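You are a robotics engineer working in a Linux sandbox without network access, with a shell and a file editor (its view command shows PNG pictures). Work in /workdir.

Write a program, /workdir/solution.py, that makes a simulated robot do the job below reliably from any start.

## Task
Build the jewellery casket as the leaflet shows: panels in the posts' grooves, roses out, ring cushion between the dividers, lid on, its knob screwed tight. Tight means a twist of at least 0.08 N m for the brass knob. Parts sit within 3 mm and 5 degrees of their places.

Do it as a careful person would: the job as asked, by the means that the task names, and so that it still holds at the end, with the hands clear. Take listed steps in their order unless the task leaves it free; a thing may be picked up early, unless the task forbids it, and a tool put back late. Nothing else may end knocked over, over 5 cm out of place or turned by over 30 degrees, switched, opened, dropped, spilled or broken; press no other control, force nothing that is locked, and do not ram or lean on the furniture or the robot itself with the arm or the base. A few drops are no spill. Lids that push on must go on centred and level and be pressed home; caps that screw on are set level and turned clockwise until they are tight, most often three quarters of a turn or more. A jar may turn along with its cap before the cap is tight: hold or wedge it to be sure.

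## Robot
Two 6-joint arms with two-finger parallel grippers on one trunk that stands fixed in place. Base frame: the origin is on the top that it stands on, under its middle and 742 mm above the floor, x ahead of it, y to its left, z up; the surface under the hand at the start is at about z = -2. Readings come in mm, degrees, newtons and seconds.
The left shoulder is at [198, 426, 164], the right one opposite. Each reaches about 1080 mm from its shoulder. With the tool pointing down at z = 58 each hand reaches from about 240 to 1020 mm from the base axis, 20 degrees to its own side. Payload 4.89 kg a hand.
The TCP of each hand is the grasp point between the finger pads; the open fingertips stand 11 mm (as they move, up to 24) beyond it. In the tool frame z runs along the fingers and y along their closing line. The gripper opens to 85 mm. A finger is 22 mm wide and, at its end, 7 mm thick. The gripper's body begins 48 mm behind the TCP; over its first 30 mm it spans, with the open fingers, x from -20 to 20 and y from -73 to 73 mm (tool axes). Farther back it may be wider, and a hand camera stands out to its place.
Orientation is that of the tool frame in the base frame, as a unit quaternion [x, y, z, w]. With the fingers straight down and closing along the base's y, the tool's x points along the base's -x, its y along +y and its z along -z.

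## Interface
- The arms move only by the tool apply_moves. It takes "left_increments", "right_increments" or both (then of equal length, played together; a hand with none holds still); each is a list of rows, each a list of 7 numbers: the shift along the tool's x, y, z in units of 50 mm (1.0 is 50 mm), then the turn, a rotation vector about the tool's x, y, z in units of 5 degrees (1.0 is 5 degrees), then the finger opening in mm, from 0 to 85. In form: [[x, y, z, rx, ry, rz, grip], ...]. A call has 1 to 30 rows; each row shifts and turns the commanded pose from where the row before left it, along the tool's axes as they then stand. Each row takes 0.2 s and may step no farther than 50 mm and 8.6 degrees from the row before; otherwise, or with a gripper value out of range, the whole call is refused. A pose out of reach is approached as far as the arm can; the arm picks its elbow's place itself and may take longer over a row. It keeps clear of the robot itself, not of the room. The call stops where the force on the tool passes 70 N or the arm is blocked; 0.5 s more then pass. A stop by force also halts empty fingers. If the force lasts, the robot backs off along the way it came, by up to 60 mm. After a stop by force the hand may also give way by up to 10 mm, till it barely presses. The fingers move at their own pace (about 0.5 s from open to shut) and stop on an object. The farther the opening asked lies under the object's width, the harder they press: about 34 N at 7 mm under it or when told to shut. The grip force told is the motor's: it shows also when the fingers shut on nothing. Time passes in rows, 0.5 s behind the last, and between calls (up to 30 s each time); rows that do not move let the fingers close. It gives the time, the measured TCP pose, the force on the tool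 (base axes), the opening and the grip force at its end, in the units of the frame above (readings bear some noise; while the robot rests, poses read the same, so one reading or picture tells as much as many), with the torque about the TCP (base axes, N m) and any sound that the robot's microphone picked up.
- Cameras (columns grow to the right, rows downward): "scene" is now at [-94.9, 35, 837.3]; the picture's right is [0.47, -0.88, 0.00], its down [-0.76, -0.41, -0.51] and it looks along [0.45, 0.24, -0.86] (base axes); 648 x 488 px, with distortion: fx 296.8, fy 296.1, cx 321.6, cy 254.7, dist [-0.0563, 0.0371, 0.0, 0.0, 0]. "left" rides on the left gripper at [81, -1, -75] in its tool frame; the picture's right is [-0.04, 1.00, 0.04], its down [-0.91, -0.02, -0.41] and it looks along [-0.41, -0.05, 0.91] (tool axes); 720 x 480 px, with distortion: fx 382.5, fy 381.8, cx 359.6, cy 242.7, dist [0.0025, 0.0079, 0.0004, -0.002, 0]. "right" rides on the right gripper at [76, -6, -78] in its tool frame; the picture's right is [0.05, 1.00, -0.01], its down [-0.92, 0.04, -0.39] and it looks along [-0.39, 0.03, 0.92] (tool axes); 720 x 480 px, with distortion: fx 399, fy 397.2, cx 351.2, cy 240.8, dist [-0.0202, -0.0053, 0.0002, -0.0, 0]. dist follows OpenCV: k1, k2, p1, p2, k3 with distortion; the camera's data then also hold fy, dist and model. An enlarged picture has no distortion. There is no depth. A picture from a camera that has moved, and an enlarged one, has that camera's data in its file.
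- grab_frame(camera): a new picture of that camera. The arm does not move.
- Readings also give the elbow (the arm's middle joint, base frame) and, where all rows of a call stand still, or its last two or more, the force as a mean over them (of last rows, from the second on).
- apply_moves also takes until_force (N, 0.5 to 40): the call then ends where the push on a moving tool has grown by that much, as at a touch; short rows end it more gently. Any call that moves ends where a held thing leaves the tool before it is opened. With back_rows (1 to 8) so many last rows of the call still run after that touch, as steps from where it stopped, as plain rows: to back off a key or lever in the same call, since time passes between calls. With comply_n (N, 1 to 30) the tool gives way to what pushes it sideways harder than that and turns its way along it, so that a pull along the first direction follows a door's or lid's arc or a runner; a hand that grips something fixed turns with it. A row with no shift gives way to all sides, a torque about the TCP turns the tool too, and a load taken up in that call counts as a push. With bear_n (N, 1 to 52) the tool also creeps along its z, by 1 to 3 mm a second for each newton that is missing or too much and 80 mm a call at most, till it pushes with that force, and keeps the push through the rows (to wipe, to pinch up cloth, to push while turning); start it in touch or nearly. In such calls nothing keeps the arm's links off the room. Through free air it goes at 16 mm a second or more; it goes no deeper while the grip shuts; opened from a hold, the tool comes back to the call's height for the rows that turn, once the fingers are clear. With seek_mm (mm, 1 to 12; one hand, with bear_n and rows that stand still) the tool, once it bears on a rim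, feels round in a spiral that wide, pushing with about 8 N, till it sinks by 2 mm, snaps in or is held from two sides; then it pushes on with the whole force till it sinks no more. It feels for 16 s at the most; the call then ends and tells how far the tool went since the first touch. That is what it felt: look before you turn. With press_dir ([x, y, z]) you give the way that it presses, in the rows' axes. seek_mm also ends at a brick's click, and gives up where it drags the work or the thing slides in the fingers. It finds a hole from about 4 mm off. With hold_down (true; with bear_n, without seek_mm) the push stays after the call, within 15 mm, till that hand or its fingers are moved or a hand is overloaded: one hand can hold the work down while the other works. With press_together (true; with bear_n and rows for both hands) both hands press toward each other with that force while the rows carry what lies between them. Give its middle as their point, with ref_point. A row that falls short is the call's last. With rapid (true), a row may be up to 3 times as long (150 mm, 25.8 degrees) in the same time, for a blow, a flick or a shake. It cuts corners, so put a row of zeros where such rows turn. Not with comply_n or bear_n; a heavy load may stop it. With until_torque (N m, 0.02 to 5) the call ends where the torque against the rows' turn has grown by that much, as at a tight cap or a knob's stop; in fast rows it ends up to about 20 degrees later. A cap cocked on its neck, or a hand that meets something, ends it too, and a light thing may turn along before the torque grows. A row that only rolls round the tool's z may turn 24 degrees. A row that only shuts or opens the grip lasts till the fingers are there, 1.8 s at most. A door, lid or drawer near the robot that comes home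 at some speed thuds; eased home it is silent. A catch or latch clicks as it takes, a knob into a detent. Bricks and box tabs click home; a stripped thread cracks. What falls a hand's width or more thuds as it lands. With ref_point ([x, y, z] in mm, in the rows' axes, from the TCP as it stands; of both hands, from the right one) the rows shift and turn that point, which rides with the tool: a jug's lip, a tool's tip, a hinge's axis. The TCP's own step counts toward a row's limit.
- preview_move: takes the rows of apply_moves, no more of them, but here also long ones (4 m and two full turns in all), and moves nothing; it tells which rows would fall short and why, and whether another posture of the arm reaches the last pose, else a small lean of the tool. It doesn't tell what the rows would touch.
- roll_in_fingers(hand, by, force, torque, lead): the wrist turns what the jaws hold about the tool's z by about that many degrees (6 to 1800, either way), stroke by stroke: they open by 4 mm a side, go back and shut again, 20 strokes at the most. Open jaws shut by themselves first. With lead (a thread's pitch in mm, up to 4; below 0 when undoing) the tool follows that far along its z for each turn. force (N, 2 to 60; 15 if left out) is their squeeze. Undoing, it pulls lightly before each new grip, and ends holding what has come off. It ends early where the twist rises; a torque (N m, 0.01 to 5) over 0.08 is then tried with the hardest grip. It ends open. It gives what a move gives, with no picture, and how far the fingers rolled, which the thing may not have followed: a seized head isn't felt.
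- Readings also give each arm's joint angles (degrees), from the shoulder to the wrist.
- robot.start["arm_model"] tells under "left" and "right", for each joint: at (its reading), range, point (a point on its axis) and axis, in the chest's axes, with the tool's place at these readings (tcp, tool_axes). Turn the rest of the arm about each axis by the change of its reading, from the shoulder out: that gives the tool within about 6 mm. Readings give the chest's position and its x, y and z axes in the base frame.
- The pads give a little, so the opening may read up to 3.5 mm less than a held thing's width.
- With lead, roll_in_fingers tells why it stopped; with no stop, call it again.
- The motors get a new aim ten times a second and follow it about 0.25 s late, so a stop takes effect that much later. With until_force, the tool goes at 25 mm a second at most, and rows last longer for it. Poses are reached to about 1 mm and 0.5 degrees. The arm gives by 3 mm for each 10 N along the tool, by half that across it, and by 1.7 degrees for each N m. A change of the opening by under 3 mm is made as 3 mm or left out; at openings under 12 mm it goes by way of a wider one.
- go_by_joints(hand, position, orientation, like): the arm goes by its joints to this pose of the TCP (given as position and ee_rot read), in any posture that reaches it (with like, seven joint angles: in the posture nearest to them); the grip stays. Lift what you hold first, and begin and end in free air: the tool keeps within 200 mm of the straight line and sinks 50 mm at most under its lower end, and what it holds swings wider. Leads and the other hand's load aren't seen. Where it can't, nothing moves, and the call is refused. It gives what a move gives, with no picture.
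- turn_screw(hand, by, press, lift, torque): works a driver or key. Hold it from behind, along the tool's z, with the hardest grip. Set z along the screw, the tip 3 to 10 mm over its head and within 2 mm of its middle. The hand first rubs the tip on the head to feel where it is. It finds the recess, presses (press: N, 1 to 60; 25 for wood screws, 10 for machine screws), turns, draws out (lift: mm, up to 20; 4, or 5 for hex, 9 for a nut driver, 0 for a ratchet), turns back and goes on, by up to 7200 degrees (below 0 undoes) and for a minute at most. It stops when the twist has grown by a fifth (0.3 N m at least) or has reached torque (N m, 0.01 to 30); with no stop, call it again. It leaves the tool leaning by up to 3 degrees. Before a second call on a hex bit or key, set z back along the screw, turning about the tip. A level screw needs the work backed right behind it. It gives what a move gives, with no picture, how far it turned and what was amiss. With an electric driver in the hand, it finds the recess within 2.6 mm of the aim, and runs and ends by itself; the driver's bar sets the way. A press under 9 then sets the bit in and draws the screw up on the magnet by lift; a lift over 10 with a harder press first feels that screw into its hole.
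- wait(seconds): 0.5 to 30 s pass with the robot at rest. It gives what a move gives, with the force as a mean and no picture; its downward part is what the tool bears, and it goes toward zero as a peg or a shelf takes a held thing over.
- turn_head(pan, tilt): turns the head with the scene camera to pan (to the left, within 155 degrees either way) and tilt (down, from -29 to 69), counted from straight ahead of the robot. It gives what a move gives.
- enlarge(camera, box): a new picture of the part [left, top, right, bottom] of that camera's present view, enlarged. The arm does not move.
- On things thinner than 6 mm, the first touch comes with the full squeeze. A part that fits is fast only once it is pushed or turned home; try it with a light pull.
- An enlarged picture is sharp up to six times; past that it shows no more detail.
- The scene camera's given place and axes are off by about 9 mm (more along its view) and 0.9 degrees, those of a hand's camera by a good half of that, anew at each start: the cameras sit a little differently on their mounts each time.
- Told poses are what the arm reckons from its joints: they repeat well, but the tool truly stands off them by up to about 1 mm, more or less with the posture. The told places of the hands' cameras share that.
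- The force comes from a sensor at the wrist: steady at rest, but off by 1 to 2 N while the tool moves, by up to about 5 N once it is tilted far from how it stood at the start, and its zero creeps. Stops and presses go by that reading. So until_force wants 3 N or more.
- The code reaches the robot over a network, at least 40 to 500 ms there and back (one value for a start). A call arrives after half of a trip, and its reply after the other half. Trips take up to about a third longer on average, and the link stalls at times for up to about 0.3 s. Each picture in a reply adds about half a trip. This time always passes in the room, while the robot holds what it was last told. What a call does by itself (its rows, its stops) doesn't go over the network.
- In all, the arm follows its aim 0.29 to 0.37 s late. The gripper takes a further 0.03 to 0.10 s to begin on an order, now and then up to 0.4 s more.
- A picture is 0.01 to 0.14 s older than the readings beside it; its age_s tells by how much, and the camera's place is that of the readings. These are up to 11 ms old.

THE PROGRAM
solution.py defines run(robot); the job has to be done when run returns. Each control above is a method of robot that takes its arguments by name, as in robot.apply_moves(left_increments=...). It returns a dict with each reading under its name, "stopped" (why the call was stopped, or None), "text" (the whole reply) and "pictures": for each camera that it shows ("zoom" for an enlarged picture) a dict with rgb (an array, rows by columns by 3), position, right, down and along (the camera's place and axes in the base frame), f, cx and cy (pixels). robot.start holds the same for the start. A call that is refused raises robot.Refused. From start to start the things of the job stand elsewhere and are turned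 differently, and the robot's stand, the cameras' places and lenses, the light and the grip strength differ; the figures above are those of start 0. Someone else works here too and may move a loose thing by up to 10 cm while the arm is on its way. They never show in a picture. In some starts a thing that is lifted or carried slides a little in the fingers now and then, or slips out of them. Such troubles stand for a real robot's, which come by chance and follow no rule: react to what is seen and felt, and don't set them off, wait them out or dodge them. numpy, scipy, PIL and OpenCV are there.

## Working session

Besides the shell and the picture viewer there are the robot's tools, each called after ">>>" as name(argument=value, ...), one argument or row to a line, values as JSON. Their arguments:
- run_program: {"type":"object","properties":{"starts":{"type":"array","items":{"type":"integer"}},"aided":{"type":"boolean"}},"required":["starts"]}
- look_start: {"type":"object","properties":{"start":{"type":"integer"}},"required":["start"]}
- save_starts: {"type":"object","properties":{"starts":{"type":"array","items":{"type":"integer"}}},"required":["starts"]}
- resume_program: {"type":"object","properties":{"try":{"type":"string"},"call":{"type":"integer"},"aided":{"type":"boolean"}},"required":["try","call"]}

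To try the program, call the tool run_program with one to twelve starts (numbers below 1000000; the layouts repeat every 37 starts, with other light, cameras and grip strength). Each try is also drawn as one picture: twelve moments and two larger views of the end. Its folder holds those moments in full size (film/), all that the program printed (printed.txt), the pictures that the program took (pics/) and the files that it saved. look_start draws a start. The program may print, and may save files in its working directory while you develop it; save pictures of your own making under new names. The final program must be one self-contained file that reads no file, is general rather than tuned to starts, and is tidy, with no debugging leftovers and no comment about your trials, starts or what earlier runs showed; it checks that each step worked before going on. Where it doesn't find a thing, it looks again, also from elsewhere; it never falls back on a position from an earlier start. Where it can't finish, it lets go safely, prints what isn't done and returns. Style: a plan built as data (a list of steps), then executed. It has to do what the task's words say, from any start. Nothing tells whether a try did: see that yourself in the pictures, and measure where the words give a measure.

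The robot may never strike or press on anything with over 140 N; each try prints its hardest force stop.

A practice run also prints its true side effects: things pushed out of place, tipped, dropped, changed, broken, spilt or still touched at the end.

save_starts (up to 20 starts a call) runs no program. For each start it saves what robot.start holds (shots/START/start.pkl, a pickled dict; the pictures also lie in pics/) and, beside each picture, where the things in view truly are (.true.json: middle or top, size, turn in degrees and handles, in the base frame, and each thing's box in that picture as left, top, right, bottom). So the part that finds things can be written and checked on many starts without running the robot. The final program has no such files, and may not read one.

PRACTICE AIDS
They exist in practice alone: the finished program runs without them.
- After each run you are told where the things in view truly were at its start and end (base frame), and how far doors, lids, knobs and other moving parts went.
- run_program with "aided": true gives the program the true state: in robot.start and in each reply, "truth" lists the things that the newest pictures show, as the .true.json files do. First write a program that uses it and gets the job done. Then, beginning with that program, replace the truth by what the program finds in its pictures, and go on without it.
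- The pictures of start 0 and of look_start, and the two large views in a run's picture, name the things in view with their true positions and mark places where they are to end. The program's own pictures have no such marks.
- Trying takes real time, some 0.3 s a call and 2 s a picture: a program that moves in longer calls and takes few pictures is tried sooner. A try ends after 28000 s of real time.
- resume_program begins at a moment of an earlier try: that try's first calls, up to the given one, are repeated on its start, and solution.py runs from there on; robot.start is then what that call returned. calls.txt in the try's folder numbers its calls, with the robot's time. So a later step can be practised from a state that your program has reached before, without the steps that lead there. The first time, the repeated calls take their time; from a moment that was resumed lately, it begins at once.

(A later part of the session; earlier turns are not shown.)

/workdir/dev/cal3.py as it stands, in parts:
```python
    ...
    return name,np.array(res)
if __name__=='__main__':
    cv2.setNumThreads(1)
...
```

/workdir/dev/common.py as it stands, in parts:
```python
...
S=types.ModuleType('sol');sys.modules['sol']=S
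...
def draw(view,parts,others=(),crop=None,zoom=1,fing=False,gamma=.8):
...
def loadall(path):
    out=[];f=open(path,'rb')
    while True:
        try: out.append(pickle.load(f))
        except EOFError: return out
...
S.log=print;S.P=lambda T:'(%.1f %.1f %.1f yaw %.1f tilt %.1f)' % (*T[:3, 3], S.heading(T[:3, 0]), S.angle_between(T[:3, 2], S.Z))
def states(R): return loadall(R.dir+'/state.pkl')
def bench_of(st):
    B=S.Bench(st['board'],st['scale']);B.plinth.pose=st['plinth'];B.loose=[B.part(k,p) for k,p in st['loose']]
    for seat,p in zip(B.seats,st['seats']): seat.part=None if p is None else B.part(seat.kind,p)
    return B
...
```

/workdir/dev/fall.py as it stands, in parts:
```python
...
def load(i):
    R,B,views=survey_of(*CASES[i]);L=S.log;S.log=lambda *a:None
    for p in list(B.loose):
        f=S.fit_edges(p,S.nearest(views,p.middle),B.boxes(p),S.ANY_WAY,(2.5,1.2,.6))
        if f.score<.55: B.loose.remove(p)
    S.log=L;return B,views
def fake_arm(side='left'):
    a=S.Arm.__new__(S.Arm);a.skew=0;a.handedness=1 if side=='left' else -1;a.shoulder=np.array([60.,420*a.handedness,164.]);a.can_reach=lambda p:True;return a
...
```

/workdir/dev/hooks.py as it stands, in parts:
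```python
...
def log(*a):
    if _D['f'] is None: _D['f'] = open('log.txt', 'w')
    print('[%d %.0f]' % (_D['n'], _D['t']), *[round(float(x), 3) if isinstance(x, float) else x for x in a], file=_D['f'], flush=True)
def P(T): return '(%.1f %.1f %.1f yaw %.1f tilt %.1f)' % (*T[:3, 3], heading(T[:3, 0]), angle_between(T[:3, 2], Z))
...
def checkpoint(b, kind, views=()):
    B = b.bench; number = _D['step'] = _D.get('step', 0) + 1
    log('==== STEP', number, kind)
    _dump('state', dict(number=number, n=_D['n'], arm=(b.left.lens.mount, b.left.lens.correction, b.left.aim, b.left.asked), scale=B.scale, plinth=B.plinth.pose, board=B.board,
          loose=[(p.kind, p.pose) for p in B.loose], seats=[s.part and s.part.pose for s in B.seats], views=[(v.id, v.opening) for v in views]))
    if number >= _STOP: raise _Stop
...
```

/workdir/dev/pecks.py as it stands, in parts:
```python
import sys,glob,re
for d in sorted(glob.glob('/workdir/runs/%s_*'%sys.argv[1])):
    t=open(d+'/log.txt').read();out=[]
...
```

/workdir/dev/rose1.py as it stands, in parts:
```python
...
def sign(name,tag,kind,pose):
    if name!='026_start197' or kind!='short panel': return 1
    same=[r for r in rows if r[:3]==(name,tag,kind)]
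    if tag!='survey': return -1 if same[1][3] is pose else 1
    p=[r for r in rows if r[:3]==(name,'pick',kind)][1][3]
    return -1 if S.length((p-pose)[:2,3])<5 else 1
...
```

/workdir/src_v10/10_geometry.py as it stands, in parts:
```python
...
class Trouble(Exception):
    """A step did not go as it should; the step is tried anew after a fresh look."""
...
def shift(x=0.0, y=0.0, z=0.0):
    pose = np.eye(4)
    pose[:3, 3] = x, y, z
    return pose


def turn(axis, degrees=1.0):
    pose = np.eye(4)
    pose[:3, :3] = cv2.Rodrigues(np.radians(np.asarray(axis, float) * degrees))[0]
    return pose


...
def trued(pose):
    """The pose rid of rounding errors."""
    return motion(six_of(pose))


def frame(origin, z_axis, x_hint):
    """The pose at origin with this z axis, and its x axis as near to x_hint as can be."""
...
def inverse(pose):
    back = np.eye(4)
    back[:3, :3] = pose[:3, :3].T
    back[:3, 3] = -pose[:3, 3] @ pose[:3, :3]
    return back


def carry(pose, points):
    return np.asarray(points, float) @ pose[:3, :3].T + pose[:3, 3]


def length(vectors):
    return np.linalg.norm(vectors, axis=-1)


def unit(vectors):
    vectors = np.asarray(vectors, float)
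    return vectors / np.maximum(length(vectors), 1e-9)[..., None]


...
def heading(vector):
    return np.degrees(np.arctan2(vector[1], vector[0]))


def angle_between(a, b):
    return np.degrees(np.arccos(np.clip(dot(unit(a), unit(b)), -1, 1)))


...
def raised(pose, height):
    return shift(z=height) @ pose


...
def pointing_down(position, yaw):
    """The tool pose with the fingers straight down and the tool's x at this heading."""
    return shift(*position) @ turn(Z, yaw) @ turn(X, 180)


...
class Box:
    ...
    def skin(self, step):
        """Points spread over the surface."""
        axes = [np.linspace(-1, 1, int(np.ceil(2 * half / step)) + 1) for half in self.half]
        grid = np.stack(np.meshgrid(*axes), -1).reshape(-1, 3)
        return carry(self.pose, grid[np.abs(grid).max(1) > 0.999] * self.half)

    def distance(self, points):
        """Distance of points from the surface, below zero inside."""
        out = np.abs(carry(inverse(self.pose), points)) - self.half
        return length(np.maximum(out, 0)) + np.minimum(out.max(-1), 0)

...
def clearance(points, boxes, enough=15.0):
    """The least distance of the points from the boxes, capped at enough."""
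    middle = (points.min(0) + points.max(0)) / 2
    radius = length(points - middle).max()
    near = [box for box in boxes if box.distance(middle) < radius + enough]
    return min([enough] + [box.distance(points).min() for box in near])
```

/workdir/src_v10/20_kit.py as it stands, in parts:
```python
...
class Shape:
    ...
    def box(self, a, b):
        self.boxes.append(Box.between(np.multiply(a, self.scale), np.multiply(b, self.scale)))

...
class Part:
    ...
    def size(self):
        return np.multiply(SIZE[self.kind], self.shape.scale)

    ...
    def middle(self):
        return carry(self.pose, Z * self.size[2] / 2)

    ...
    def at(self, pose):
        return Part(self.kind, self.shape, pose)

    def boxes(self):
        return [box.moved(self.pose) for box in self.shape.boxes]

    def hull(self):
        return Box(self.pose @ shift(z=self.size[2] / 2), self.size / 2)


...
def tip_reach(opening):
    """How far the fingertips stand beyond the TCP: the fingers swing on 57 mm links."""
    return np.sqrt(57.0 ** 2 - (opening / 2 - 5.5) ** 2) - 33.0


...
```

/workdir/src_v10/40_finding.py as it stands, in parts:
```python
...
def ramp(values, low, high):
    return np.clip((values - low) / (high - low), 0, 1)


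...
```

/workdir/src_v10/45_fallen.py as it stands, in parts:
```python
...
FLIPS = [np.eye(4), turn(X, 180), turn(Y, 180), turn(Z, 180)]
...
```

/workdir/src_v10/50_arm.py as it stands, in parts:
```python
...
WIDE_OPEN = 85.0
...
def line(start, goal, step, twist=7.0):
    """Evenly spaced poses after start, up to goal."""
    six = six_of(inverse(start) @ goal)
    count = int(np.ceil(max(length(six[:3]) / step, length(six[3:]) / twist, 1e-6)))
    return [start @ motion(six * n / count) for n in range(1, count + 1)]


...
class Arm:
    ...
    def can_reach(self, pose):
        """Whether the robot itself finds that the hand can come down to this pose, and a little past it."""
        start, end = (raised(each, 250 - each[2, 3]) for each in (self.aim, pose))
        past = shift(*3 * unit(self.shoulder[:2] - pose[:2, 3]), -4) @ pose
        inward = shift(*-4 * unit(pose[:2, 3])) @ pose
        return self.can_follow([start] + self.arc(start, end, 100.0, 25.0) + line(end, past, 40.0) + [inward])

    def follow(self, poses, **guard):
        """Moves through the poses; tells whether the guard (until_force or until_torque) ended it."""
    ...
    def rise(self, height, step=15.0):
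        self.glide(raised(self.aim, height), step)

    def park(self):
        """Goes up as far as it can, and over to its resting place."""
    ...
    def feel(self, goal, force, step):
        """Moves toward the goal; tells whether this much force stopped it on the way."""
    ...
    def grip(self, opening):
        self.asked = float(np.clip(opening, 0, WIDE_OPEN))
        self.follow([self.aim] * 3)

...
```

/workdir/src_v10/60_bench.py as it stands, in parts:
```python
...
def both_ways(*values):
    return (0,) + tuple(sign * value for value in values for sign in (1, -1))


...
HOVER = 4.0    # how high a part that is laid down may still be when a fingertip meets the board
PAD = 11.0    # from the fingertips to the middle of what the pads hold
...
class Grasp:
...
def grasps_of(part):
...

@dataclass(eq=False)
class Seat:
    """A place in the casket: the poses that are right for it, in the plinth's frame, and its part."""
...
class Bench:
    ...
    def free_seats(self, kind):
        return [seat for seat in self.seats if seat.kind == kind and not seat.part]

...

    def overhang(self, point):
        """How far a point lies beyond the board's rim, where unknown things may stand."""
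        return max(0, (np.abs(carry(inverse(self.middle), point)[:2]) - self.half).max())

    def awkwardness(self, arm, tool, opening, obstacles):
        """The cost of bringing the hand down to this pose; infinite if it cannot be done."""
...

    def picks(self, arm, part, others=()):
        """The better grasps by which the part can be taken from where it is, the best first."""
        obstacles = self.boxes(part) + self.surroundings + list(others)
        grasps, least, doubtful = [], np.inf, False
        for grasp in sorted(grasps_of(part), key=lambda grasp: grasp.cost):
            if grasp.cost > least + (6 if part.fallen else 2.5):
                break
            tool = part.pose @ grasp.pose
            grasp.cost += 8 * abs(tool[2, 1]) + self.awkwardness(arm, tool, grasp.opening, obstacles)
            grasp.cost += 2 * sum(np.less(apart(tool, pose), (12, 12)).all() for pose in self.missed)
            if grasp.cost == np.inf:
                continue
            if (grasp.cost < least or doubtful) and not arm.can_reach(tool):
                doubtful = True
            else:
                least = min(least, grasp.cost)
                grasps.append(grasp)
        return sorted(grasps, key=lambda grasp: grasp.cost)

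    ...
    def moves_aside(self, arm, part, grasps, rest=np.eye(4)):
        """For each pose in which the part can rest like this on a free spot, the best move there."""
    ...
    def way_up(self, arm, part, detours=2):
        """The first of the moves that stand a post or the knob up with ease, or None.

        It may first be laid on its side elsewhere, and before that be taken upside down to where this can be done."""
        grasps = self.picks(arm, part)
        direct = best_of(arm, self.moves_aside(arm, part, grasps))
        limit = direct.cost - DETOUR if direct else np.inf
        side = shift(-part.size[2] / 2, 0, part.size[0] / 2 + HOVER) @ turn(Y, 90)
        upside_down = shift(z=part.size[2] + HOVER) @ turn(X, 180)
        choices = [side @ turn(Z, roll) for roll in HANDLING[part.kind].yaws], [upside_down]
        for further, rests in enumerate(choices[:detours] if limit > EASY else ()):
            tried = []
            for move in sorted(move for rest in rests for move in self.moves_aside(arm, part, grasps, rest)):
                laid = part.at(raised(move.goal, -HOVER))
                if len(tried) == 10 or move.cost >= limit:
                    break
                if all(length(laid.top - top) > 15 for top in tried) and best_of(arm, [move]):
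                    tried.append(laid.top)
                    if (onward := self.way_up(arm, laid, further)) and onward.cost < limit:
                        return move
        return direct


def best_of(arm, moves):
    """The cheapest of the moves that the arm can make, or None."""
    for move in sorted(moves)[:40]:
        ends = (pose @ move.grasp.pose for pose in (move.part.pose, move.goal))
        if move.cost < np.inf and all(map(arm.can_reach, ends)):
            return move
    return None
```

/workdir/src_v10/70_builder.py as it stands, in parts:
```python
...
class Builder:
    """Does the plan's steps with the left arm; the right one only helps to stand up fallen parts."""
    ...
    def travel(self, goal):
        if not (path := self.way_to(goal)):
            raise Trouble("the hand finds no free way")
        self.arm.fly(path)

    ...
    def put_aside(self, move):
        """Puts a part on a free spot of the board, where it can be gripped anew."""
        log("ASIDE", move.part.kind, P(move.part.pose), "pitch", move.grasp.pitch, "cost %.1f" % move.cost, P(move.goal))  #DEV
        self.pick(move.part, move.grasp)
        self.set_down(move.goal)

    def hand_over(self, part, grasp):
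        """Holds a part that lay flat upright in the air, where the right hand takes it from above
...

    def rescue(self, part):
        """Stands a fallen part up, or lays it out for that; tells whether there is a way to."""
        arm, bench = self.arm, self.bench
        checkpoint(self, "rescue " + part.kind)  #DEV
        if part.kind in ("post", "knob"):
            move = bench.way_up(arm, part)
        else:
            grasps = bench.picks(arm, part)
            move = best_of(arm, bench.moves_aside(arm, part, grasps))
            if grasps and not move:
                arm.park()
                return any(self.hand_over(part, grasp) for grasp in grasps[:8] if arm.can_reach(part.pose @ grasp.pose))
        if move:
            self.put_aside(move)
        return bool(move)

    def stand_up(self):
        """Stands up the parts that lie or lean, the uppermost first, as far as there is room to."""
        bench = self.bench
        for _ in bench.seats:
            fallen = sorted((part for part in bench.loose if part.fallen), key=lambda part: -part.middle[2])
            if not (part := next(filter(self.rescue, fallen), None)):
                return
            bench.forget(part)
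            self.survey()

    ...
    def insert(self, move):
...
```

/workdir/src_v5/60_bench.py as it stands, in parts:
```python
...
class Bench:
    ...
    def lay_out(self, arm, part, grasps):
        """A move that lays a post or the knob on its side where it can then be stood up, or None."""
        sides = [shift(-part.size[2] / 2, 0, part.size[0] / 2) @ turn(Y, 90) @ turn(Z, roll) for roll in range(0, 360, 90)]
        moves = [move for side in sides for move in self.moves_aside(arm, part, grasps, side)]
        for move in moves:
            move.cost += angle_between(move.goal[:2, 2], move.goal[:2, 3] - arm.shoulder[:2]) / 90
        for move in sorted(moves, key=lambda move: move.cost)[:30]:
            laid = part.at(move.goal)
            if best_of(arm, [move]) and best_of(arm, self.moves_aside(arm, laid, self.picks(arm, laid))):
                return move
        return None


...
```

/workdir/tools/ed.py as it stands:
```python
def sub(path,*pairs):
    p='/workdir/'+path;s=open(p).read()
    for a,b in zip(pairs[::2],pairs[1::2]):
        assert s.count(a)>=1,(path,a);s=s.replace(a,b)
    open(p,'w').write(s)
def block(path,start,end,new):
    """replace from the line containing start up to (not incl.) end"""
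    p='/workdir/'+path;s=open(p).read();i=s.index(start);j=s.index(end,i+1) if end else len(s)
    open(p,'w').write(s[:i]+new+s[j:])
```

```bash
cd /workdir && cat dev/x_drop.py dev/fall.py; cat src/45_fallen.py; grep -h "left the tool" runs/0{19,2*,32,33}_*/printed.txt 2>/dev/null | cut -d: -f1 | sort | uniq -c; grep -l "Not done" runs/*/printed.txt
```

```text
def _drop(b, kind, degrees):
    arm, bench = b.arm, b.bench
    if kind in _D: return
    _D[kind] = 1
    rng = np.random.default_rng(int(bench.board[0, 3] * 10) + len(kind))
    parts = [p for p in bench.loose if p.kind == kind]; part = parts[rng.integers(len(parts))]
    b.pick(Move(part, bench.picks(arm, part)[0], None, None, 0))
    arm.rise(14)
    axis = part.pose[:3, 0] * rng.choice((-1, 1)) if kind in BOARDS else turn(Z, rng.uniform(0, 360))[:3, 0]
    c = part.at(arm.pose @ b.hold).middle
    arm.feel(shift(*c) @ turn(axis, degrees) @ shift(*-c) @ arm.pose, 5, 6)
    arm.grip(b.grasp.width + 14); b.let_go()
PLAN[4:] = [('drop', _drop, k, d) for k, d in (('knob', 25), ('post', 20), ('long panel', 16), ('divider', 20))] + [('s', Builder.survey), ('drop', _drop, 'short panel', 16), ('s', Builder.survey), ('w', Builder.withdraw)]
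from common import *
CASES=[('015_start17',-1),('015_start23',-1),('015_start24',-1),('015_start25',-1),('015_start27',-1),('015_start7',-1),('013_start11',-1),('013_start20',-1),('013_start28',-1),('017_start17',1),('017_start21',2),('017_start29',-1),('017_start31',4),('019_start194',2),('019_start194',3),('019_start194',-1),('019_start196',5),('019_start196',6),('019_start196',2),('024_start196',1)]
def load(i):
    R,B,views=survey_of(*CASES[i]);L=S.log;S.log=lambda *a:None
    for p in list(B.loose):
        f=S.fit_edges(p,S.nearest(views,p.middle),B.boxes(p),S.ANY_WAY,(2.5,1.2,.6))
        if f.score<.55: B.loose.remove(p)
    S.log=L;return B,views
def fake_arm(side='left'):
    a=S.Arm.__new__(S.Arm);a.skew=0;a.handedness=1 if side=='left' else -1;a.shoulder=np.array([60.,420*a.handedness,164.]);a.can_reach=lambda p:True;return a
def updated(i):
    import os
    R,B,views=survey_of(*CASES[i]);f='/tmp/upd%d.pkl'%i;L=S.log;S.log=lambda *a:None
    if not os.path.exists(f):
        B.update(views);pickle.dump([(p.kind,p.pose) for p in B.loose],open(f,'wb'))
    B.loose=[B.part(k,p) for k,p in pickle.load(open(f,'rb'))];S.log=L;return B,views
# ---------------------------------------------------------------------------- fallen things

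SLANTS = 12    # directions into which a picture's straight edges are sorted
FLIPS = [np.eye(4), turn(X, 180), turn(Y, 180), turn(Z, 180)]
ROLLS = np.array([turn(Z, roll) for roll in range(0, 360, 3)])
BOX_EDGES = np.array([pair for pair in itertools.combinations(CUBE, 2) if np.dot(*pair) == 1])


class Sketch:
    """The straight edges in a view, and for each slant how far every pixel is from such an edge."""

    def __init__(self, view):
        self.view = view
        images = [np.clip(110 + gain * view.tones[..., tone], 0, 255) for tone, gain in ((0, 70), (1, 150))]
        found = [cv2.createLineSegmentDetector().detect(image.astype(np.uint8))[0] for image in images]
        self.strokes = np.vstack([np.zeros((0, 1, 4))] + [each for each in found if each is not None]).reshape(-1, 2, 2)
        self.free = ~view.covered([box.grown(2.0) for box in view.fingers()])
        self.free[[0, -1]] = self.free[:, [0, -1]] = False
        slants = heading(np.diff(self.strokes, axis=1)[:, 0].T)
        self.gaps = np.ones((SLANTS, *self.free.shape), np.uint8)
        for n, layer in enumerate(self.gaps):
            alike = np.abs(wrapped(2 * slants - 360 * n / SLANTS)) < 320 / SLANTS
            cv2.polylines(layer, list(np.round(self.strokes[alike]).astype(np.int32)), False, 0)
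            layer[:] = np.minimum(4 * cv2.distanceTransform(layer, cv2.DIST_L2, 3), 255)

    def bears_out(self, edges, tolerance):
        """For edges in space, as pairs of ends: the share that lies on a stroke, and the share in view."""
        first, last = np.moveaxis(self.view.project(edges).astype(np.float32), -2, 0)
        slant = np.round(heading(np.moveaxis(last - first, -1, 0)) * SLANTS / 180).astype(int) % SLANTS
        nearness = np.exp(-0.5 * (np.arange(256) / (4 * tolerance)) ** 2)
        met = seen = 0
        for share in np.linspace(0.05, 0.95, 6):
            pixels = np.clip(first + share * (last - first) + 0.5, 0, self.view.size - 1).astype(int)
            free = self.free[pixels[..., 1], pixels[..., 0]] / 6
            met, seen = met + free * nearness[self.gaps[slant, pixels[..., 1], pixels[..., 0]]], seen + free
        return met, seen


def sketches_near(sketches, point):
    return sorted(sketches, key=lambda sketch: length(sketch.view.eye - point))[:8]


def edges_in_space(sketches, region, known):
    """The straight edges in the region that several views agree on and that no known box explains."""
    heights = np.arange(region.corners()[:, 2].min(), region.corners()[:, 2].max(), 2.0)
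    pairs = np.array(list(itertools.product(range(len(heights)), repeat=2)))
    found = []
    for sketch in sketches:
        strokes = sketch.strokes[length(np.diff(sketch.strokes, axis=1)[:, 0]) > 28]
        for ends in np.stack([sketch.view.on_level(strokes, z).reshape(-1, 2, 3) for z in heights], 1):
            if region.distance(ends[5]).max() > 0 or not sketch.bears_out(ends[5], 1)[1] > 0.8:
                continue
            edges = ends[pairs, (0, 1)]
            met, seen = np.sum([other.bears_out(edges, 1.3) for other in sketches_near(sketches, ends[5, 0])
                                if other is not sketch], 0)
            support = met / (seen + 1)
            edge = edges[support.argmax()]
            points = np.linspace(*edge, 9)
            if support.max() > 0.35 and np.median(np.min([box.distance(points) for box in known], 0)) > 2:
                found.append((support.max() * np.sqrt(length(edge[1] - edge[0])), edge))
    edges = []
    for _, edge in sorted(found, key=lambda each: -each[0]):
        if all(length(edge.mean(0) - other.mean(0)) > 3 for other in edges):
            edges.append(edge)
    return edges


def boxes_along(edge, half):
    """The poses of a box of this half size that has the edge on one of its own, flush with an end."""
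    span, poses = length(edge[1] - edge[0]), []
    for order in itertools.permutations(range(3)):
        sides = half[list(order)]
        if span - 6 < 2 * sides[2] < 4 * span:
            axes = np.eye(4)[[*order, 3]]
            axes[0] *= np.linalg.det(axes)
            poses += [frame(a, b - a, (0.6, 0.3, 0.74)) @ ROLLS @ shift(*sides) @ axes for a, b in (edge, edge[::-1])]
    return np.reshape(poses, (-1, 4, 4))


def box_guesses(sketches, edges, half):
    """For each edge, the pose of a box of this half size that suits the views best; the best first."""
    spans, guesses = length(np.diff(BOX_EDGES, axis=1)[:, 0] * half), []
    for edge in edges:
        if not len(poses := boxes_along(edge, half)):
            continue
        ribs = np.einsum("nij,ekj->neki", poses[:, :3, :3], BOX_EDGES * half) + poses[:, None, None, :3, 3]
        totals = 0
        for sketch in sketches_near(sketches, edge[0]):
            eye = np.einsum("nij,ni->nj", poses[:, :3, :3], sketch.view.eye - poses[:, :3, 3])
            facing = (eye[:, None] * BOX_EDGES.mean(1) > half).any(-1)
            totals = totals + (np.array(sketch.bears_out(ribs, 2.5)) * facing) @ spans
        support = totals[0] / (totals[1] + 4 * half.sum())
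        guesses.append((support.max(), poses[support.argmax()]))
    return [pose for support, pose in sorted(guesses, key=lambda guess: -guess[0]) if support > 0.35]


def knob_guesses(model, chart, views):
    """The knob as it may lie where the views agree best on a patch of brass."""
    patches = [(score, carry(spot, z * Z)) for z in range(3, 100, 3)
               for score, spot in chart.matches(chart.cut(views, brassy, z), (20, 20), 6, [0], 3)]
    middles, guesses = [], []
    for _, middle in sorted(patches, key=lambda patch: -patch[0]):
        if all(length((middle - other)[:2]) > 40 for other in middles):
            middles.append(middle)
    ways = [turn(Z, yaw) @ turn(Y, tilt) for yaw in range(0, 360, 24) for tilt in (70, 90)] + FLIPS[:2]
    for middle in middles[:4]:
        poses = shift(*middle) @ ways @ shift(z=-0.58 * model.size[2])
        fits = sorted(fit_edges(model.at(pose), nearest(views, middle), (), ANY_WAY, (3.0, 1.5, 0.7)) for pose in poses)
        guesses += [model.at(fit.pose) for fit in fits[-3:]]
    return guesses


def fallen_guesses(model, chart, sketches, edges):
    """Parts like the model, in the poses in which it may lie."""
    if model.kind == "knob":
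        return knob_guesses(model, chart, [sketch.view for sketch in sketches])
    body, poses = model.body, []
    for pose in box_guesses(sketches, edges, body.half):
        if all(length((pose - other)[:3, 3]) > 1.5 for other in poses):
            poses.append(pose)
    flips = FLIPS[:2] if model.kind in ("post", "lid") else FLIPS[:1]
    return [model.at(pose @ flip @ inverse(body.pose)) for pose in poses for flip in flips]
      2 lay the ring cushion between the dividers
      8 put the lid on
      1 slide the long panels into the grooves, roses out
      1 slide the short panels into the grooves, roses out
      5 stand the dividers in the lining
      6 stand the posts in the plinth
      6 stand up what lies
      6 start the knob on its stud
runs/010_start0/printed.txt
runs/010_start10/printed.txt
runs/010_start2/printed.txt
runs/010_start3/printed.txt
runs/010_start4/printed.txt
runs/010_start5/printed.txt
runs/010_start6/printed.txt
runs/010_start8/printed.txt
runs/011_start0/printed.txt
runs/011_start2/printed.txt
runs/011_start3/printed.txt
runs/011_start4/printed.txt
runs/011_start5/printed.txt
runs/011_start8/printed.txt
runs/013_start11/printed.txt
runs/013_start12/printed.txt
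runs/013_start15/printed.txt
runs/013_start16/printed.txt
runs/013_start17/printed.txt
runs/013_start18/printed.txt
runs/013_start19/printed.txt
runs/013_start20/printed.txt
runs/013_start21/printed.txt
runs/013_start22/printed.txt
runs/013_start28/printed.txt
runs/013_start36/printed.txt
runs/017_start10/printed.txt
runs/017_start17/printed.txt
runs/017_start21/printed.txt
runs/017_start29/printed.txt
runs/017_start31/printed.txt
runs/017_start32/printed.txt
runs/017_start35/printed.txt
runs/018_start28/printed.txt
runs/024_start196/printed.txt
runs/026_start205/printed.txt
runs/028_start205/printed.txt
runs/028_start228/printed.txt
runs/029_start228/printed.txt
runs/033_start247/printed.txt
```

```bash
cd /workdir && nproc && cat > dev/drops.py <<'E'
"""Rough resting poses of parts dropped on their way, for checking the rescue planner offline."""
from fall import *
from multiprocessing import Pool
S.log=lambda *a:None
def sdf(Rm,T,H,pts):
    l=np.einsum('bij,bni->bnj',Rm,pts[None]-T[:,None]);o=np.abs(l)-H[:,None];d=o.max(-1)
    b,n=np.unravel_index(d.argmin(),d.shape);k=o[b,n].argmax()
    return d[b,n],pts[n],Rm[b][:,k]*np.sign(l[b,n,k])
def arrays(bs): return np.array([b.pose[:3,:3] for b in bs]),np.array([b.pose[:3,3] for b in bs]),np.array([b.half for b in bs])
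def ribs(b,step):
    p=b.skin(step);l=np.abs(S.carry(S.inverse(b.pose),p))/b.half;return p[(l>.999).sum(1)>=2]
def settle(B,part,pose,mu):
    c=np.array([0,0,part.size[2]*.55]);I=(np.sum(part.size**2)-part.size**2)/12
    m0=S.carry(pose,c);bs=[b for b in B.boxes(part) if b.distance(m0*(1,1,0)+(0,0,b.pose[2,3]))<110]
    W=arrays(bs+B.surroundings[:2]);wp=np.vstack([ribs(b,5) for b in bs]+[np.zeros((1,3))]);own=np.vstack([ribs(b,5) for b in part.shape.boxes]);O=arrays(part.shape.boxes)
    def push(pose,p,d):
        m=S.carry(pose,c);R=pose[:3,:3];Ii=R@np.diag(1/I)@R.T;n=S.unit(d);rn=np.cross(p-m,n);lam=S.length(d)/(1+rn@Ii@rn)
        return S.shift(*m+lam*n)@S.turn(np.degrees(Ii@rn*lam))@S.shift(*-m)@pose
    zs=[]
    for it in range(900):
        old=pose;pose=S.raised(pose,-.5)
        near=wp[part.at(pose).hull().distance(wp)<2]
        for k in range(8):
            d,p,n=sdf(*W,S.carry(pose,own))
            if len(near):
                d2,p2,n2=sdf(*O,S.carry(S.inverse(pose),near))
                if d2<d: d,p,n=d2,S.carry(pose,p2),-pose[:3,:3]@n2
            if d>-.02: break
            slip=p-S.carry(old@S.inverse(pose),p);slip-=n*(slip@n)
            pose=push(pose,p,-d*n)
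            if S.length(slip)>1e-6: pose=push(pose,p,-S.unit(slip)*min(S.length(slip),-d*mu))
        zs.append(S.carry(pose,c)[2])
        if it>30 and zs[-25]-zs[-1]<.08: break
    return S.trued(pose)
RUNS=['032_start%d'%n for n in range(232,244)]
def one(seed):
    rs=np.random.RandomState(seed);name=RUNS[seed%12];sts=loadall('/workdir/runs/'+name+'/state.pkl');st=sts[rs.randint(1,len(sts))];B=bench_of(st)
    kind=next((k for k in S.HANDLING if B.free_seats(k)),None)
    ps=[p for p in B.loose if p.kind==kind]
    if kind=='lid' or not ps: return None
    part=ps[rs.randint(len(ps))];seat=B.free_seats(kind)[rs.randint(len(B.free_seats(kind)))]
    goal=(B.plinth.pose@seat.poses[0])[:3,3];m=part.middle+(goal-part.middle)*rs.rand()+rs.randn(3)*15;m[2]=B.board[2,3]+40
    pose=S.shift(*m)@S.turn(S.Z,rs.rand()*360)@S.turn(S.X,rs.uniform(30,110)*rs.choice((-1,1)))@S.turn(S.Z,rs.rand()*360 if kind in('post','knob') else rs.randn()*12+90*(kind=='cushion'))@S.shift(z=-part.size[2]/2)
    while S.clearance(part.at(pose).hull().skin(4),B.boxes(part)+B.surroundings)<2.5: pose=S.raised(pose,5)
    return dict(seed=seed,st=st,i=B.loose.index(part),pose=settle(B,part,pose,rs.uniform(.3,1)))
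def scene(c):
    B=bench_of(c['st']);p=B.loose[c['i']];p.pose=c['pose']
    if p.kind=='knob' and p.fallen: p.pose=S.frame(p.pose[:3,3],p.pose[:3,2],S.Z)
    if p.kind in S.BOARDS+('cushion',):
        m=S.shift(z=p.size[2]/2);p.pose=max(p.pose@m@S.FLIPS@S.inverse(m),key=lambda q:q[2,2])
    return B,p
if __name__=='__main__':
    cv2.setNumThreads(1)
    with Pool() as P: cs=[c for c in P.map(one,range(300),1) if c]
    pickle.dump(cs,open('/tmp/drops.pkl','wb'));print(len(cs))
    for c in cs[:40]:
        B,p=scene(c);print(p.kind,S.carry(S.inverse(B.board),p.middle),round(p.tilt),p.pose[2,:3])
E
cd dev && export OMP_NUM_THREADS=1 OPENBLAS_NUM_THREADS=1 && time python drops.py
```

```text
2
276
cushion [108.69 -35.25  29.33] 51 [-0.76 -0.14  0.63]
post [106.61 -47.94  17.47] 64 [-0.89  0.04  0.44]
divider [ -1.28 -10.29  24.36] 90 [0. 1. 0.]
divider [-11.14   2.57  25.85] 90 [ 0. -1.  0.]
cushion [ 14.73 -20.39  66.34] 0 [0. 0. 1.]
post [  46.09 -160.79   17.37] 103 [ 0.22  0.95 -0.23]
cushion [13.05 -8.74 78.18] 87 [-0.98 -0.2   0.05]
long panel [-161.35    4.73   25.95] 43 [0.1  0.67 0.73]
post [-118.34 -141.      8.35] 90 [ 0. -1. -0.]
knob [141.36 -61.49  10.46] 66 [0.91 0.   0.41]
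short panel [ -86.28 -110.46   11.9 ] 82 [0.16 0.98 0.13]
knob [57.14 -2.15 80.98] 65 [0.91 0.   0.42]
divider [-136.4   -58.66    1.87] 90 [-0. -1.  0.]
post [-66.02 -61.98  25.19] 90 [ 1.    0.01 -0.  ]
short panel [-77.38   0.74  66.74] 90 [-0.  1.  0.]
divider [-147.66  -34.35    9.57] 90 [0.05 1.   0.01]
post [ 73.14 -91.23  17.32] 66 [ 0.   -0.91  0.41]
cushion [ 198.26 -126.22   18.19] 90 [-1. -0.  0.]
post [ 20.34 -62.25  26.36] 74 [ 0.95 -0.14  0.27]
divider [-58.49 -29.09  56.52] 88 [-0.68  0.73  0.04]
post [ 21.85 -77.53   8.45] 90 [-1.  0. -0.]
long panel [-29.21 -19.3   24.87] 90 [0. 1. 0.]
post [ -41.66 -112.38   15.32] 77 [-0.88 -0.42  0.22]
post [ 49.22 -76.89   8.29] 90 [-1.  0. -0.]
long panel [-50.08   3.61  64.4 ] 90 [ 0. -1.  0.]
post [  14.25 -104.51    8.48] 90 [-1. -0. -0.]
post [  9.59 -85.19   8.87] 90 [ 1. -0.  0.]
long panel [-49.73 -36.41  47.69] 22 [0.   0.38 0.93]
long panel [ 0.6  63.76 69.11] 82 [0.02 0.99 0.13]
post [-21.11 -79.91   8.68] 90 [0. 1. 0.]
short panel [-168.74  -63.29   24.8 ] 76 [0.4  0.89 0.24]
long panel [-101.68   21.84   46.23] 90 [0.64 0.77 0.  ]
post [ -8.08 -94.85   8.47] 90 [-0. -1.  0.]
short panel [-79.11 -70.66  44.06] 69 [-0.8   0.49  0.36]
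long panel [-219.33   21.95   24.49] 75 [0.22 0.94 0.26]
divider [-121.09  -13.62   11.68] 90 [0.22 0.98 0.  ]
post [48.11 40.79 31.16] 90 [ 1.    0.   -0.01]
short panel [-142.77   42.49    1.82] 90 [0. 1. 0.]
short panel [-206.86  -34.68   27.76] 39 [0.16 0.61 0.78]
post [-19.25 -64.57  26.99] 90 [ 1.  0. -0.]
real	0m49.021s
user	1m35.026s
sys	0m0.139s
```

```bash
cd /workdir && cat > dev/cover.py <<'E'
from drops import *
import collections
class Done(Exception): pass
def builder(B):
    b=S.Builder.__new__(S.Builder);b.left=b.arm=fake_arm();b.right=fake_arm('right');b.bench=B;b.left.park=lambda:None;b.troubles=1
    def pick(part,grasp): raise Done(sys._getframe(1).f_code.co_name,grasp)
    b.pick=pick;return b
S.checkpoint=lambda *a:None
def way(c):
    B,p=scene(c);t=time.time()
    if not p.fallen: return 'stands',0,0
    try: builder(B).rescue(p);return 'NONE',len(B.picks(fake_arm(),p)),time.time()-t
    except Done as d: return d.args[0],d.args[1].cost,time.time()-t
if __name__=='__main__':
    cv2.setNumThreads(1);cs=pickle.load(open('/tmp/drops.pkl','rb'))
    with Pool() as P: rs=P.map(way,cs,1)
    pickle.dump(rs,open('/tmp/cover.pkl','wb'))
    print(sorted(collections.Counter((scene(c)[1].kind,r[0]) for c,r in zip(cs,rs)).items()))
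    for i,(c,r) in sorted(enumerate(zip(cs,rs)),key=lambda x:x[1][0]['st']['loose'][x[1][0]['i']][0]):
        if r[0]=='NONE':
            B,p=scene(c);l=S.inverse(B.board)@p.pose;print(i,p.kind,S.carry(S.inverse(B.board),p.middle).round(),'up',p.pose[2,:3],'long',l[:3,p.size.argmax()],r[1],'%.0fs'%r[2])
E
cd dev && export OMP_NUM_THREADS=1 OPENBLAS_NUM_THREADS=1 && time python cover.py
```

```text
Still running in the background as job /tmp/bash_jobs.1000/52fb8f2b69a6 (pid 13737).
```

```bash
cat /tmp/bash_jobs.1000/52fb8f2b69a6/stdout /tmp/bash_jobs.1000/52fb8f2b69a6/stderr; cp /tmp/cover.pkl /tmp/cover0.pkl
```

```text
[(('cushion', 'NONE'), 3), (('cushion', 'hand_over'), 14), (('cushion', 'put_aside'), 1), (('cushion', 'stands'), 6), (('divider', 'NONE'), 3), (('divider', 'hand_over'), 29), (('divider', 'put_aside'), 2), (('knob', 'NONE'), 3), (('knob', 'put_aside'), 27), (('long panel', 'hand_over'), 32), (('long panel', 'put_aside'), 14), (('post', 'NONE'), 17), (('post', 'put_aside'), 78), (('short panel', 'NONE'), 7), (('short panel', 'hand_over'), 34), (('short panel', 'put_aside'), 6)]
57 cushion [ 94. -85.  28.] up [ 0.14 -0.26  0.96] long [-0.79 -0.56 -0.26] 0 0s
84 cushion [13.  3. 66.] up [-1.  0.  0.] long [-0.78  0.63  0.  ] 118 2s
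184 cushion [ 93. -81.  22.] up [-0.66 -0.    0.75] long [ 0.85  0.53 -0.  ] 0 3s
49 divider [-109.  -13.   11.] up [0.   0.82 0.57] long [0.01 1.   0.  ] 0 9s
152 divider [-196. -133.    9.] up [0.02 0.92 0.4 ] long [0.04 1.   0.02] 0 5s
246 divider [-108.  -14.   13.] up [ 0.05 -0.85  0.52] long [ 0.08 -1.    0.05] 0 9s
73 knob [102.  -6.  11.] up [ 1. -0. -0.] long [ 0.18 -0.98 -0.  ] 0 5s
134 knob [102. -17.  10.] up [1. 0. 0.] long [0.4  0.92 0.  ] 0 5s
267 knob [ 40. -77.  12.] up [ 0.  0. -1.] long [-0. -0. -1.] 0 15s
20 post [ 22. -78.   8.] up [-1.  0. -0.] long [-1.   -0.05 -0.  ] 0 14s
23 post [ 49. -77.   8.] up [-1.  0. -0.] long [-1.    0.07 -0.  ] 0 13s
25 post [  14. -105.    8.] up [-1. -0. -0.] long [ 0.98 -0.22 -0.  ] 0 4s
26 post [ 10. -85.   9.] up [ 1. -0.  0.] long [-0.99  0.13  0.  ] 0 11s
29 post [-21. -80.   9.] up [0. 1. 0.] long [-1.  -0.1  0. ] 0 14s
53 post [-80. -81.   8.] up [ 0.  1. -0.] long [ 0.99 -0.17 -0.  ] 0 5s
56 post [ 59. -73.  21.] up [-0.26  0.88 -0.4 ] long [-0.5  -0.77 -0.4 ] 0 0s
62 post [103.  -1.   8.] up [ 0.  1. -0.] long [ 0.01  1.   -0.  ] 0 6s
109 post [  74. -115.    8.] up [ 0. -1. -0.] long [ 1.  0. -0.] 0 8s
116 post [ 52. -83.   9.] up [-0. -1. -0.] long [-0.99  0.12 -0.  ] 0 12s
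189 post [  21. -101.    8.] up [ 1.  0. -0.] long [ 0.91 -0.42 -0.  ] 0 2s
197 post [ 58. -80.   8.] up [ 1. -0. -0.] long [-0.97 -0.24 -0.  ] 0 12s
236 post [ 33. -81.   9.] up [-1. -0. -0.] long [-1.    0.01 -0.  ] 0 12s
255 post [-58. -32.  31.] up [ 0. -1. -0.] long [-0.81  0.58 -0.  ] 0 7s
256 post [-101. -123.    8.] up [1. 0. 0.] long [-0.05 -1.    0.  ] 0 6s
257 post [-31. -79.   8.] up [-0.  1. -0.] long [-1.    0.07 -0.  ] 0 11s
268 post [ 50. -73.  23.] up [-0.49  0.77 -0.4 ] long [-0.78 -0.49 -0.4 ] 0 11s
37 short panel [-143.   42.    2.] up [0. 1. 0.] long [-0.35  0.94  0.  ] 0 8s
118 short panel [-232.  -88.    8.] up [0.   0.97 0.24] long [-0. -1.  0.] 0 8s
137 short panel [40. -0. 25.] up [ 0. -1.  0.] long [-0.77  0.64  0.  ] 0 5s
141 short panel [90. -0. 31.] up [0.16 0.94 0.29] long [-0.82  0.55  0.16] 0 3s
215 short panel [ 18. -84.  37.] up [-0.47 -0.66  0.58] long [ 0.74 -0.48 -0.47] 90 17s
237 short panel [-113.  -38.   12.] up [0.   0.91 0.42] long [0.02 1.   0.  ] 0 9s
239 short panel [33. -1. 26.] up [-0.  1.  0.] long [ 0.72 -0.69 -0.  ] 0 4s

real	17m21.913s
user	34m14.485s
sys	0m0.321s
```

```bash
cd /workdir && python - <<'E'
import sys;sys.path.insert(0,'tools')
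from ed import *
sub('src/60_bench.py',
'''@dataclass(eq=False)
class Seat:''','''def pinches_of(part):
    """Grasps from above across a fallen part's outline, however its faces are turned."""
    skin = np.vstack([box.skin(3) for box in part.boxes()])
    for yaw in heading(part.pose[:3, part.size.argmax()]) + np.arange(0, 360, 90):
        level = pointing_down(part.middle, yaw)
        points = carry(inverse(level), skin)
        for slide in np.linspace(-1, 1, 7) * np.ptp(points[:, 0]) / 3:
            _, across, down = points[np.abs(points[:, 0] - slide) < 9].T
            sides, width = (across.min(), across.max()), np.ptp(across)
            contact = max(down[np.abs(across - side) < 1.5].min() for side in sides)
            for bite, pitch, spare in itertools.product((9, 6, 3), both_ways(15, 30), (14, 7)):
                pad = inverse(part.pose) @ level @ shift(slide, np.mean(sides), contact + bite - PAD)
                pose = pad @ turn(Y, pitch) @ shift(z=PAD - tip_reach(width))
                cost = abs(pitch) / 15 + abs(slide) / 10 + (9 - bite) / 2 + (14 - spare) / 8
                if width + spare < WIDE_OPEN:
                    yield Grasp(pose, width, width + spare, pitch, cost)


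@dataclass(eq=False)
class Seat:''',
'''    def picks(self, arm, part, others=()):''','''    def picks(self, arm, part, others=(), ways=grasps_of):''',
'''sorted(grasps_of(part), key''','''sorted(ways(part), key''',
'''        return direct


''','''        return direct

    def way_out(self, arm, part):
        """The move that takes a fallen part as it lies to where there is more room round it, or None."""
        things = self.boxes(part)
        rest = shift(*-part.middle[:2], HOVER - part.hull().corners()[:, 2].min()) @ part.pose
        moves = list(self.moves_aside(arm, part, self.picks(arm, part, ways=pinches_of), rest))
        for move in moves:
            move.cost += crowding(part.at(move.goal), things)
        return best_of(arm, moves)

    def slides(self, part):
        """The level shifts by which the part can slide to more room, the best first."""
        things, skin, corners = self.boxes(part), part.hull().skin(6), part.hull().corners()
        snug, crowded = min(clearance(skin, things), 0) - 0.7, crowding(part, things)
        gains = {}
        for yaw in range(0, 360, 15):
            for slide in np.outer(range(5, 125, 5), turn(Z, self.front + yaw)[:3, 0]):
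                if clearance(skin + slide, things) < snug:
                    break
                if not any(map(self.overhang, corners + slide)):
                    there = part.at(shift(*slide) @ part.pose)
                    gains[tuple(slide)] = crowded - crowding(there, things) - length(slide) / 150
        return sorted((slide for slide in gains if gains[slide] > 0), key=gains.get, reverse=True)

    def way_to_draw(self, arm, part):
        """The pose of the shut fingers on a fallen part and the shift that draws it into the open, or None."""
        obstacles = self.boxes(part) + self.surroundings
        top = part.middle + Z / np.max(2 * np.abs(part.pose[2, :3]) / part.size)
        tools = [pointing_down(top, self.front + yaw) @ turn(Y, pitch) @ shift(z=-tip_reach(0))
                 for yaw in ALL_ROUND for pitch in both_ways(15, 30)]
        costs = [self.awkwardness(arm, tool, 0, obstacles) for tool in tools]
        tools = [tools[index] for index in np.argsort(costs) if costs[index] < np.inf]
        for slide, tool in itertools.product(self.slides(part), tools):
            path = line(tool, shift(*slide) @ tool, 10.0)[::-1]
            free = all(self.awkwardness(arm, pose, 0, obstacles) < np.inf for pose in path)
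            if free and arm.can_reach(tool) and arm.can_reach(path[0]):
                return tool, slide
        return None


def crowding(part, boxes):
    """The cost of the lack of room round and over a part."""
    points = np.vstack([part.hull().skin(20) + height * Z for height in (5, 40)])
    return ramp(np.min([box.distance(points) for box in boxes], 0), 60, 0).mean() * 12


''')
block('src/70_builder.py','    def rescue(self, part):','    def stand_up(self):','''    def draw(self, part):
        """Draws a part into the open under the shut fingertips; tells whether there is a way to."""
        arm = self.arm
        if not (way := self.bench.way_to_draw(arm, part)):
            return False
        tool, slide = way
        log("DRAW", part.kind, P(part.pose), np.array(slide), P(tool))  #DEV
        arm.grip(0)
        self.travel(raised(tool, 40))
        if arm.feel(raised(tool, 14), 3.0, 2.5) or not arm.feel(raised(tool, -3), 3.0, 0.7):
            raise Trouble(f"the fingers did not come down on the {part.kind}")
        pressed = raised(arm.pose, -1.0)
        arm.follow([pressed] + line(pressed, shift(*slide) @ pressed, 3.0), until_force=9.0)
        log("drawn", (arm.pose - pressed)[:3, 3], arm.force)  #DEV
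        arm.rise(45, 8.0)
        return True

    def rescue(self, part):
        """Stands a fallen part up, or lays it out for that; tells whether there is a way to."""
        arm, bench = self.arm, self.bench
        checkpoint(self, "rescue " + part.kind)  #DEV
        if part.kind in ("post", "knob"):
            move = bench.way_up(arm, part)
        else:
            grasps = bench.picks(arm, part)
            move = best_of(arm, bench.moves_aside(arm, part, grasps))
            if grasps and not move:
                arm.park()
                return any(self.hand_over(part, grasp) for grasp in grasps[:8] if arm.can_reach(part.pose @ grasp.pose))
        if move:
            self.put_aside(move)
        return bool(move)

    def dislodge(self, part):
        """Gets a fallen part out of a place where it cannot be stood up; tells whether there is a way to."""
        if move := self.bench.way_out(self.arm, part):
            self.put_aside(move)
        return bool(move) or self.draw(part)

''')
sub('src/70_builder.py','''            if not (part := next(filter(self.rescue, fallen), None)):
''','''            if not (part := next(itertools.chain(filter(self.rescue, fallen), filter(self.dislodge, fallen)), None)):
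''')
E
cat > dev/cover2.py <<'E'
from cover import *
def way2(i):
    B,p=scene(cs[i]);t=time.time();arm=fake_arm();inv=S.inverse(B.board);s='%d %s %s '%(i,p.kind,S.carry(inv,p.middle).round())
    m=B.way_out(arm,p)
    if m: s+='PINCH w%.0f pitch %d cost %.1f to %s '%(m.grasp.width,m.grasp.pitch,m.grasp.cost,S.carry(inv,p.at(m.goal).middle).round())
    w=B.way_to_draw(arm,p)
    if w: s+='DRAW %s tilt %.0f then %d'%((inv[:3,:3]@w[1]).round(),S.angle_between(w[0][:3,2],-S.Z),len(B.picks(arm,(setattr(p,'pose',S.shift(*w[1])@p.pose),p)[1])))
    return s+' %.0fs'%(time.time()-t)
cs=pickle.load(open('/tmp/drops.pkl','rb'));rs=pickle.load(open('/tmp/cover0.pkl','rb'))
with Pool() as P:
    for s in P.imap(way2,sorted((i for i,r in enumerate(rs) if r[0]=='NONE'),key=lambda i:cs[i]['st']['loose'][cs[i]['i']][0])): print(s,flush=True)
E
cd dev && export OMP_NUM_THREADS=1 OPENBLAS_NUM_THREADS=1 && time python cover2.py
```

```text
57 cushion [ 94. -85.  28.] PINCH w38 pitch 15 cost 4.9 to [ 173. -140.   32.] DRAW [10.  0.  0.] tilt 0 then 10 5s
84 cushion [13.  3. 66.] PINCH w28 pitch 0 cost 0.0 to [ 188. -127.   21.] DRAW [-5. -1.  0.] tilt 0 then 119 4s
184 cushion [ 93. -81.  22.] PINCH w44 pitch 15 cost 7.8 to [ 188. -127.   26.] DRAW [ 5. -9. -0.] tilt 0 then 0 8s
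49 divider [-109.  -13.   11.] DRAW [ -31. -116.    0.] tilt 30 then 0 8s
152 divider [-196. -133.    9.] PINCH w30 pitch 0 cost 6.4 to [-292. -127.   13.] DRAW [-5. -1.  0.] tilt 30 then 0 7s
246 divider [-108.  -14.   13.] DRAW [ -31. -116.   -0.] tilt 30 then 0 8s
73 knob [102.  -6.  11.] PINCH w24 pitch 15 cost 7.5 to [198. -87.  15.] DRAW [ 74. -74.  -0.] tilt 15 then 140 14s
134 knob [102. -17.  10.] DRAW [ 67. -67.  -0.] tilt 15 then 175 9s
267 knob [ 40. -77.  12.] DRAW [116. -31.   0.] tilt 0 then 594 11s
20 post [ 22. -78.   8.] PINCH w59 pitch 0 cost 2.7 to [-295.  -79.   12.] DRAW [  6. -24.  -0.] tilt 0 then 26 14s
23 post [ 49. -77.   8.] PINCH w58 pitch 0 cost 2.4 to [-289. -135.   12.] DRAW [ 25. -25.  -0.] tilt 0 then 38 12s
25 post [  14. -105.    8.] PINCH w60 pitch 0 cost 0.9 to [-127. -140.   13.] DRAW [85.  0.  0.] tilt 0 then 66 10s
26 post [ 10. -85.   9.] PINCH w62 pitch 0 cost 1.4 to [-310. -157.   13.] DRAW [-116.  -31.    0.] tilt 0 then 94 12s
29 post [-21. -80.   9.] PINCH w61 pitch 0 cost 2.8 to [-303. -143.   13.] DRAW [-92. -25.  -0.] tilt 30 then 136 15s
53 post [-80. -81.   8.] PINCH w59 pitch 0 cost 0.4 to [-295.  -79.   12.] DRAW [-18. -18.   0.] tilt 0 then 36 11s
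56 post [ 59. -73.  21.] PINCH w21 pitch 0 cost 3.9 to [ 279. -147.   25.] DRAW [ 77. -21.   0.] tilt 0 then 0 10s
62 post [103.  -1.   8.] PINCH w59 pitch 0 cost 5.9 to [-292. -127.   12.] DRAW [  -0. -120.   -0.] tilt 0 then 52 10s
109 post [  74. -115.    8.] PINCH w17 pitch 0 cost 7.8 to [-295.  -79.   12.] DRAW [-39.  10.   0.] tilt 15 then 22 10s
116 post [ 52. -83.   9.] PINCH w62 pitch 0 cost 1.9 to [-139.  -86.   13.] DRAW [ 39. -10.   0.] tilt 0 then 0 14s
189 post [  21. -101.    8.] PINCH w58 pitch 0 cost 4.8 to [-289. -135.   12.] DRAW [65.  0. -0.] tilt 0 then 32 7s
197 post [ 58. -80.   8.] PINCH w59 pitch 0 cost 4.2 to [-295.  -79.   12.] DRAW [ 18. -18.  -0.] tilt 0 then 44 12s
236 post [ 33. -81.   9.] PINCH w62 pitch 0 cost 1.3 to [-310. -157.   13.] DRAW [ -8. -13.   0.] tilt 0 then 0 13s
255 post [-58. -32.  31.] PINCH w58 pitch 0 cost 0.3 to [-289. -135.   12.] DRAW [ 71. -71.  -0.] tilt 30 then 226 10s
256 post [-101. -123.    8.] PINCH w59 pitch 0 cost 0.1 to [-131. -137.   12.] DRAW [-28. -28.   0.] tilt 0 then 170 14s
257 post [-31. -79.   8.] PINCH w60 pitch 0 cost 2.1 to [-127. -140.   12.] DRAW [-87. -23.  -0.] tilt 0 then 117 13s
268 post [ 50. -73.  23.] PINCH w62 pitch 0 cost 4.2 to [-127. -140.   27.] DRAW [ 18. -18.   0.] tilt 0 then 0 14s
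37 short panel [-143.   42.    2.] PINCH w47 pitch 0 cost 11.8 to [-137. -120.    6.] DRAW [-0. 15.  0.] tilt 0 then 0 9s
118 short panel [-232.  -88.    8.] DRAW [ 1. -5.  0.] tilt 0 then 0 8s
137 short panel [40. -0. 25.] PINCH w47 pitch 0 cost 8.8 to [-137.    0.    6.]  4s
141 short panel [90. -0. 31.] PINCH w47 pitch 0 cost 7.5 to [-133. -103.   20.] DRAW [ 0. -5. -0.] tilt 0 then 0 6s
215 short panel [ 18. -84.  37.] DRAW [ 18. -18.  -0.] tilt 0 then 80 6s
237 short panel [-113.  -38.   12.] DRAW [-27. 101.  -0.] tilt 0 then 0 9s
239 short panel [33. -1. 26.] DRAW [-4.  4. -0.] tilt 0 then 0 5s
real	2m43.220s
user	5m21.883s
sys	0m0.180s
```

```bash
cd /workdir && python - <<'E'
import sys;sys.path.insert(0,'tools')
from ed import *
sub('src/60_bench.py','''    def overhang(self, point):
        """How far a point lies beyond the board's rim, where unknown things may stand."""
        return max(0, (np.abs(carry(inverse(self.middle), point)[:2]) - self.half).max())
''','''    def overhang(self, point, margin=0.0):
        """How far a point lies beyond the board's rim, where unknown things may stand."""
        return max(0, (np.abs(carry(inverse(self.middle), point)[:2]) - self.half).max() + margin)
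''','''            move.cost += crowding(part.at(move.goal), things)
''','''            laid = part.at(move.goal)
            move.cost += crowding(laid, things) + self.overhang(laid.middle, 70) / 15
''')
E
python tools/build.py resume=035_start247:2 stop=12; head -2 runs/035_start247/calls.txt; tail -2 runs/035_start247/calls.txt
```

```text
resume at call 101
2424 lines
1 0.1 s preview_move
2 4.8 s apply_moves
727 839.0 s apply_moves
728 839.1 s grab_frame
```

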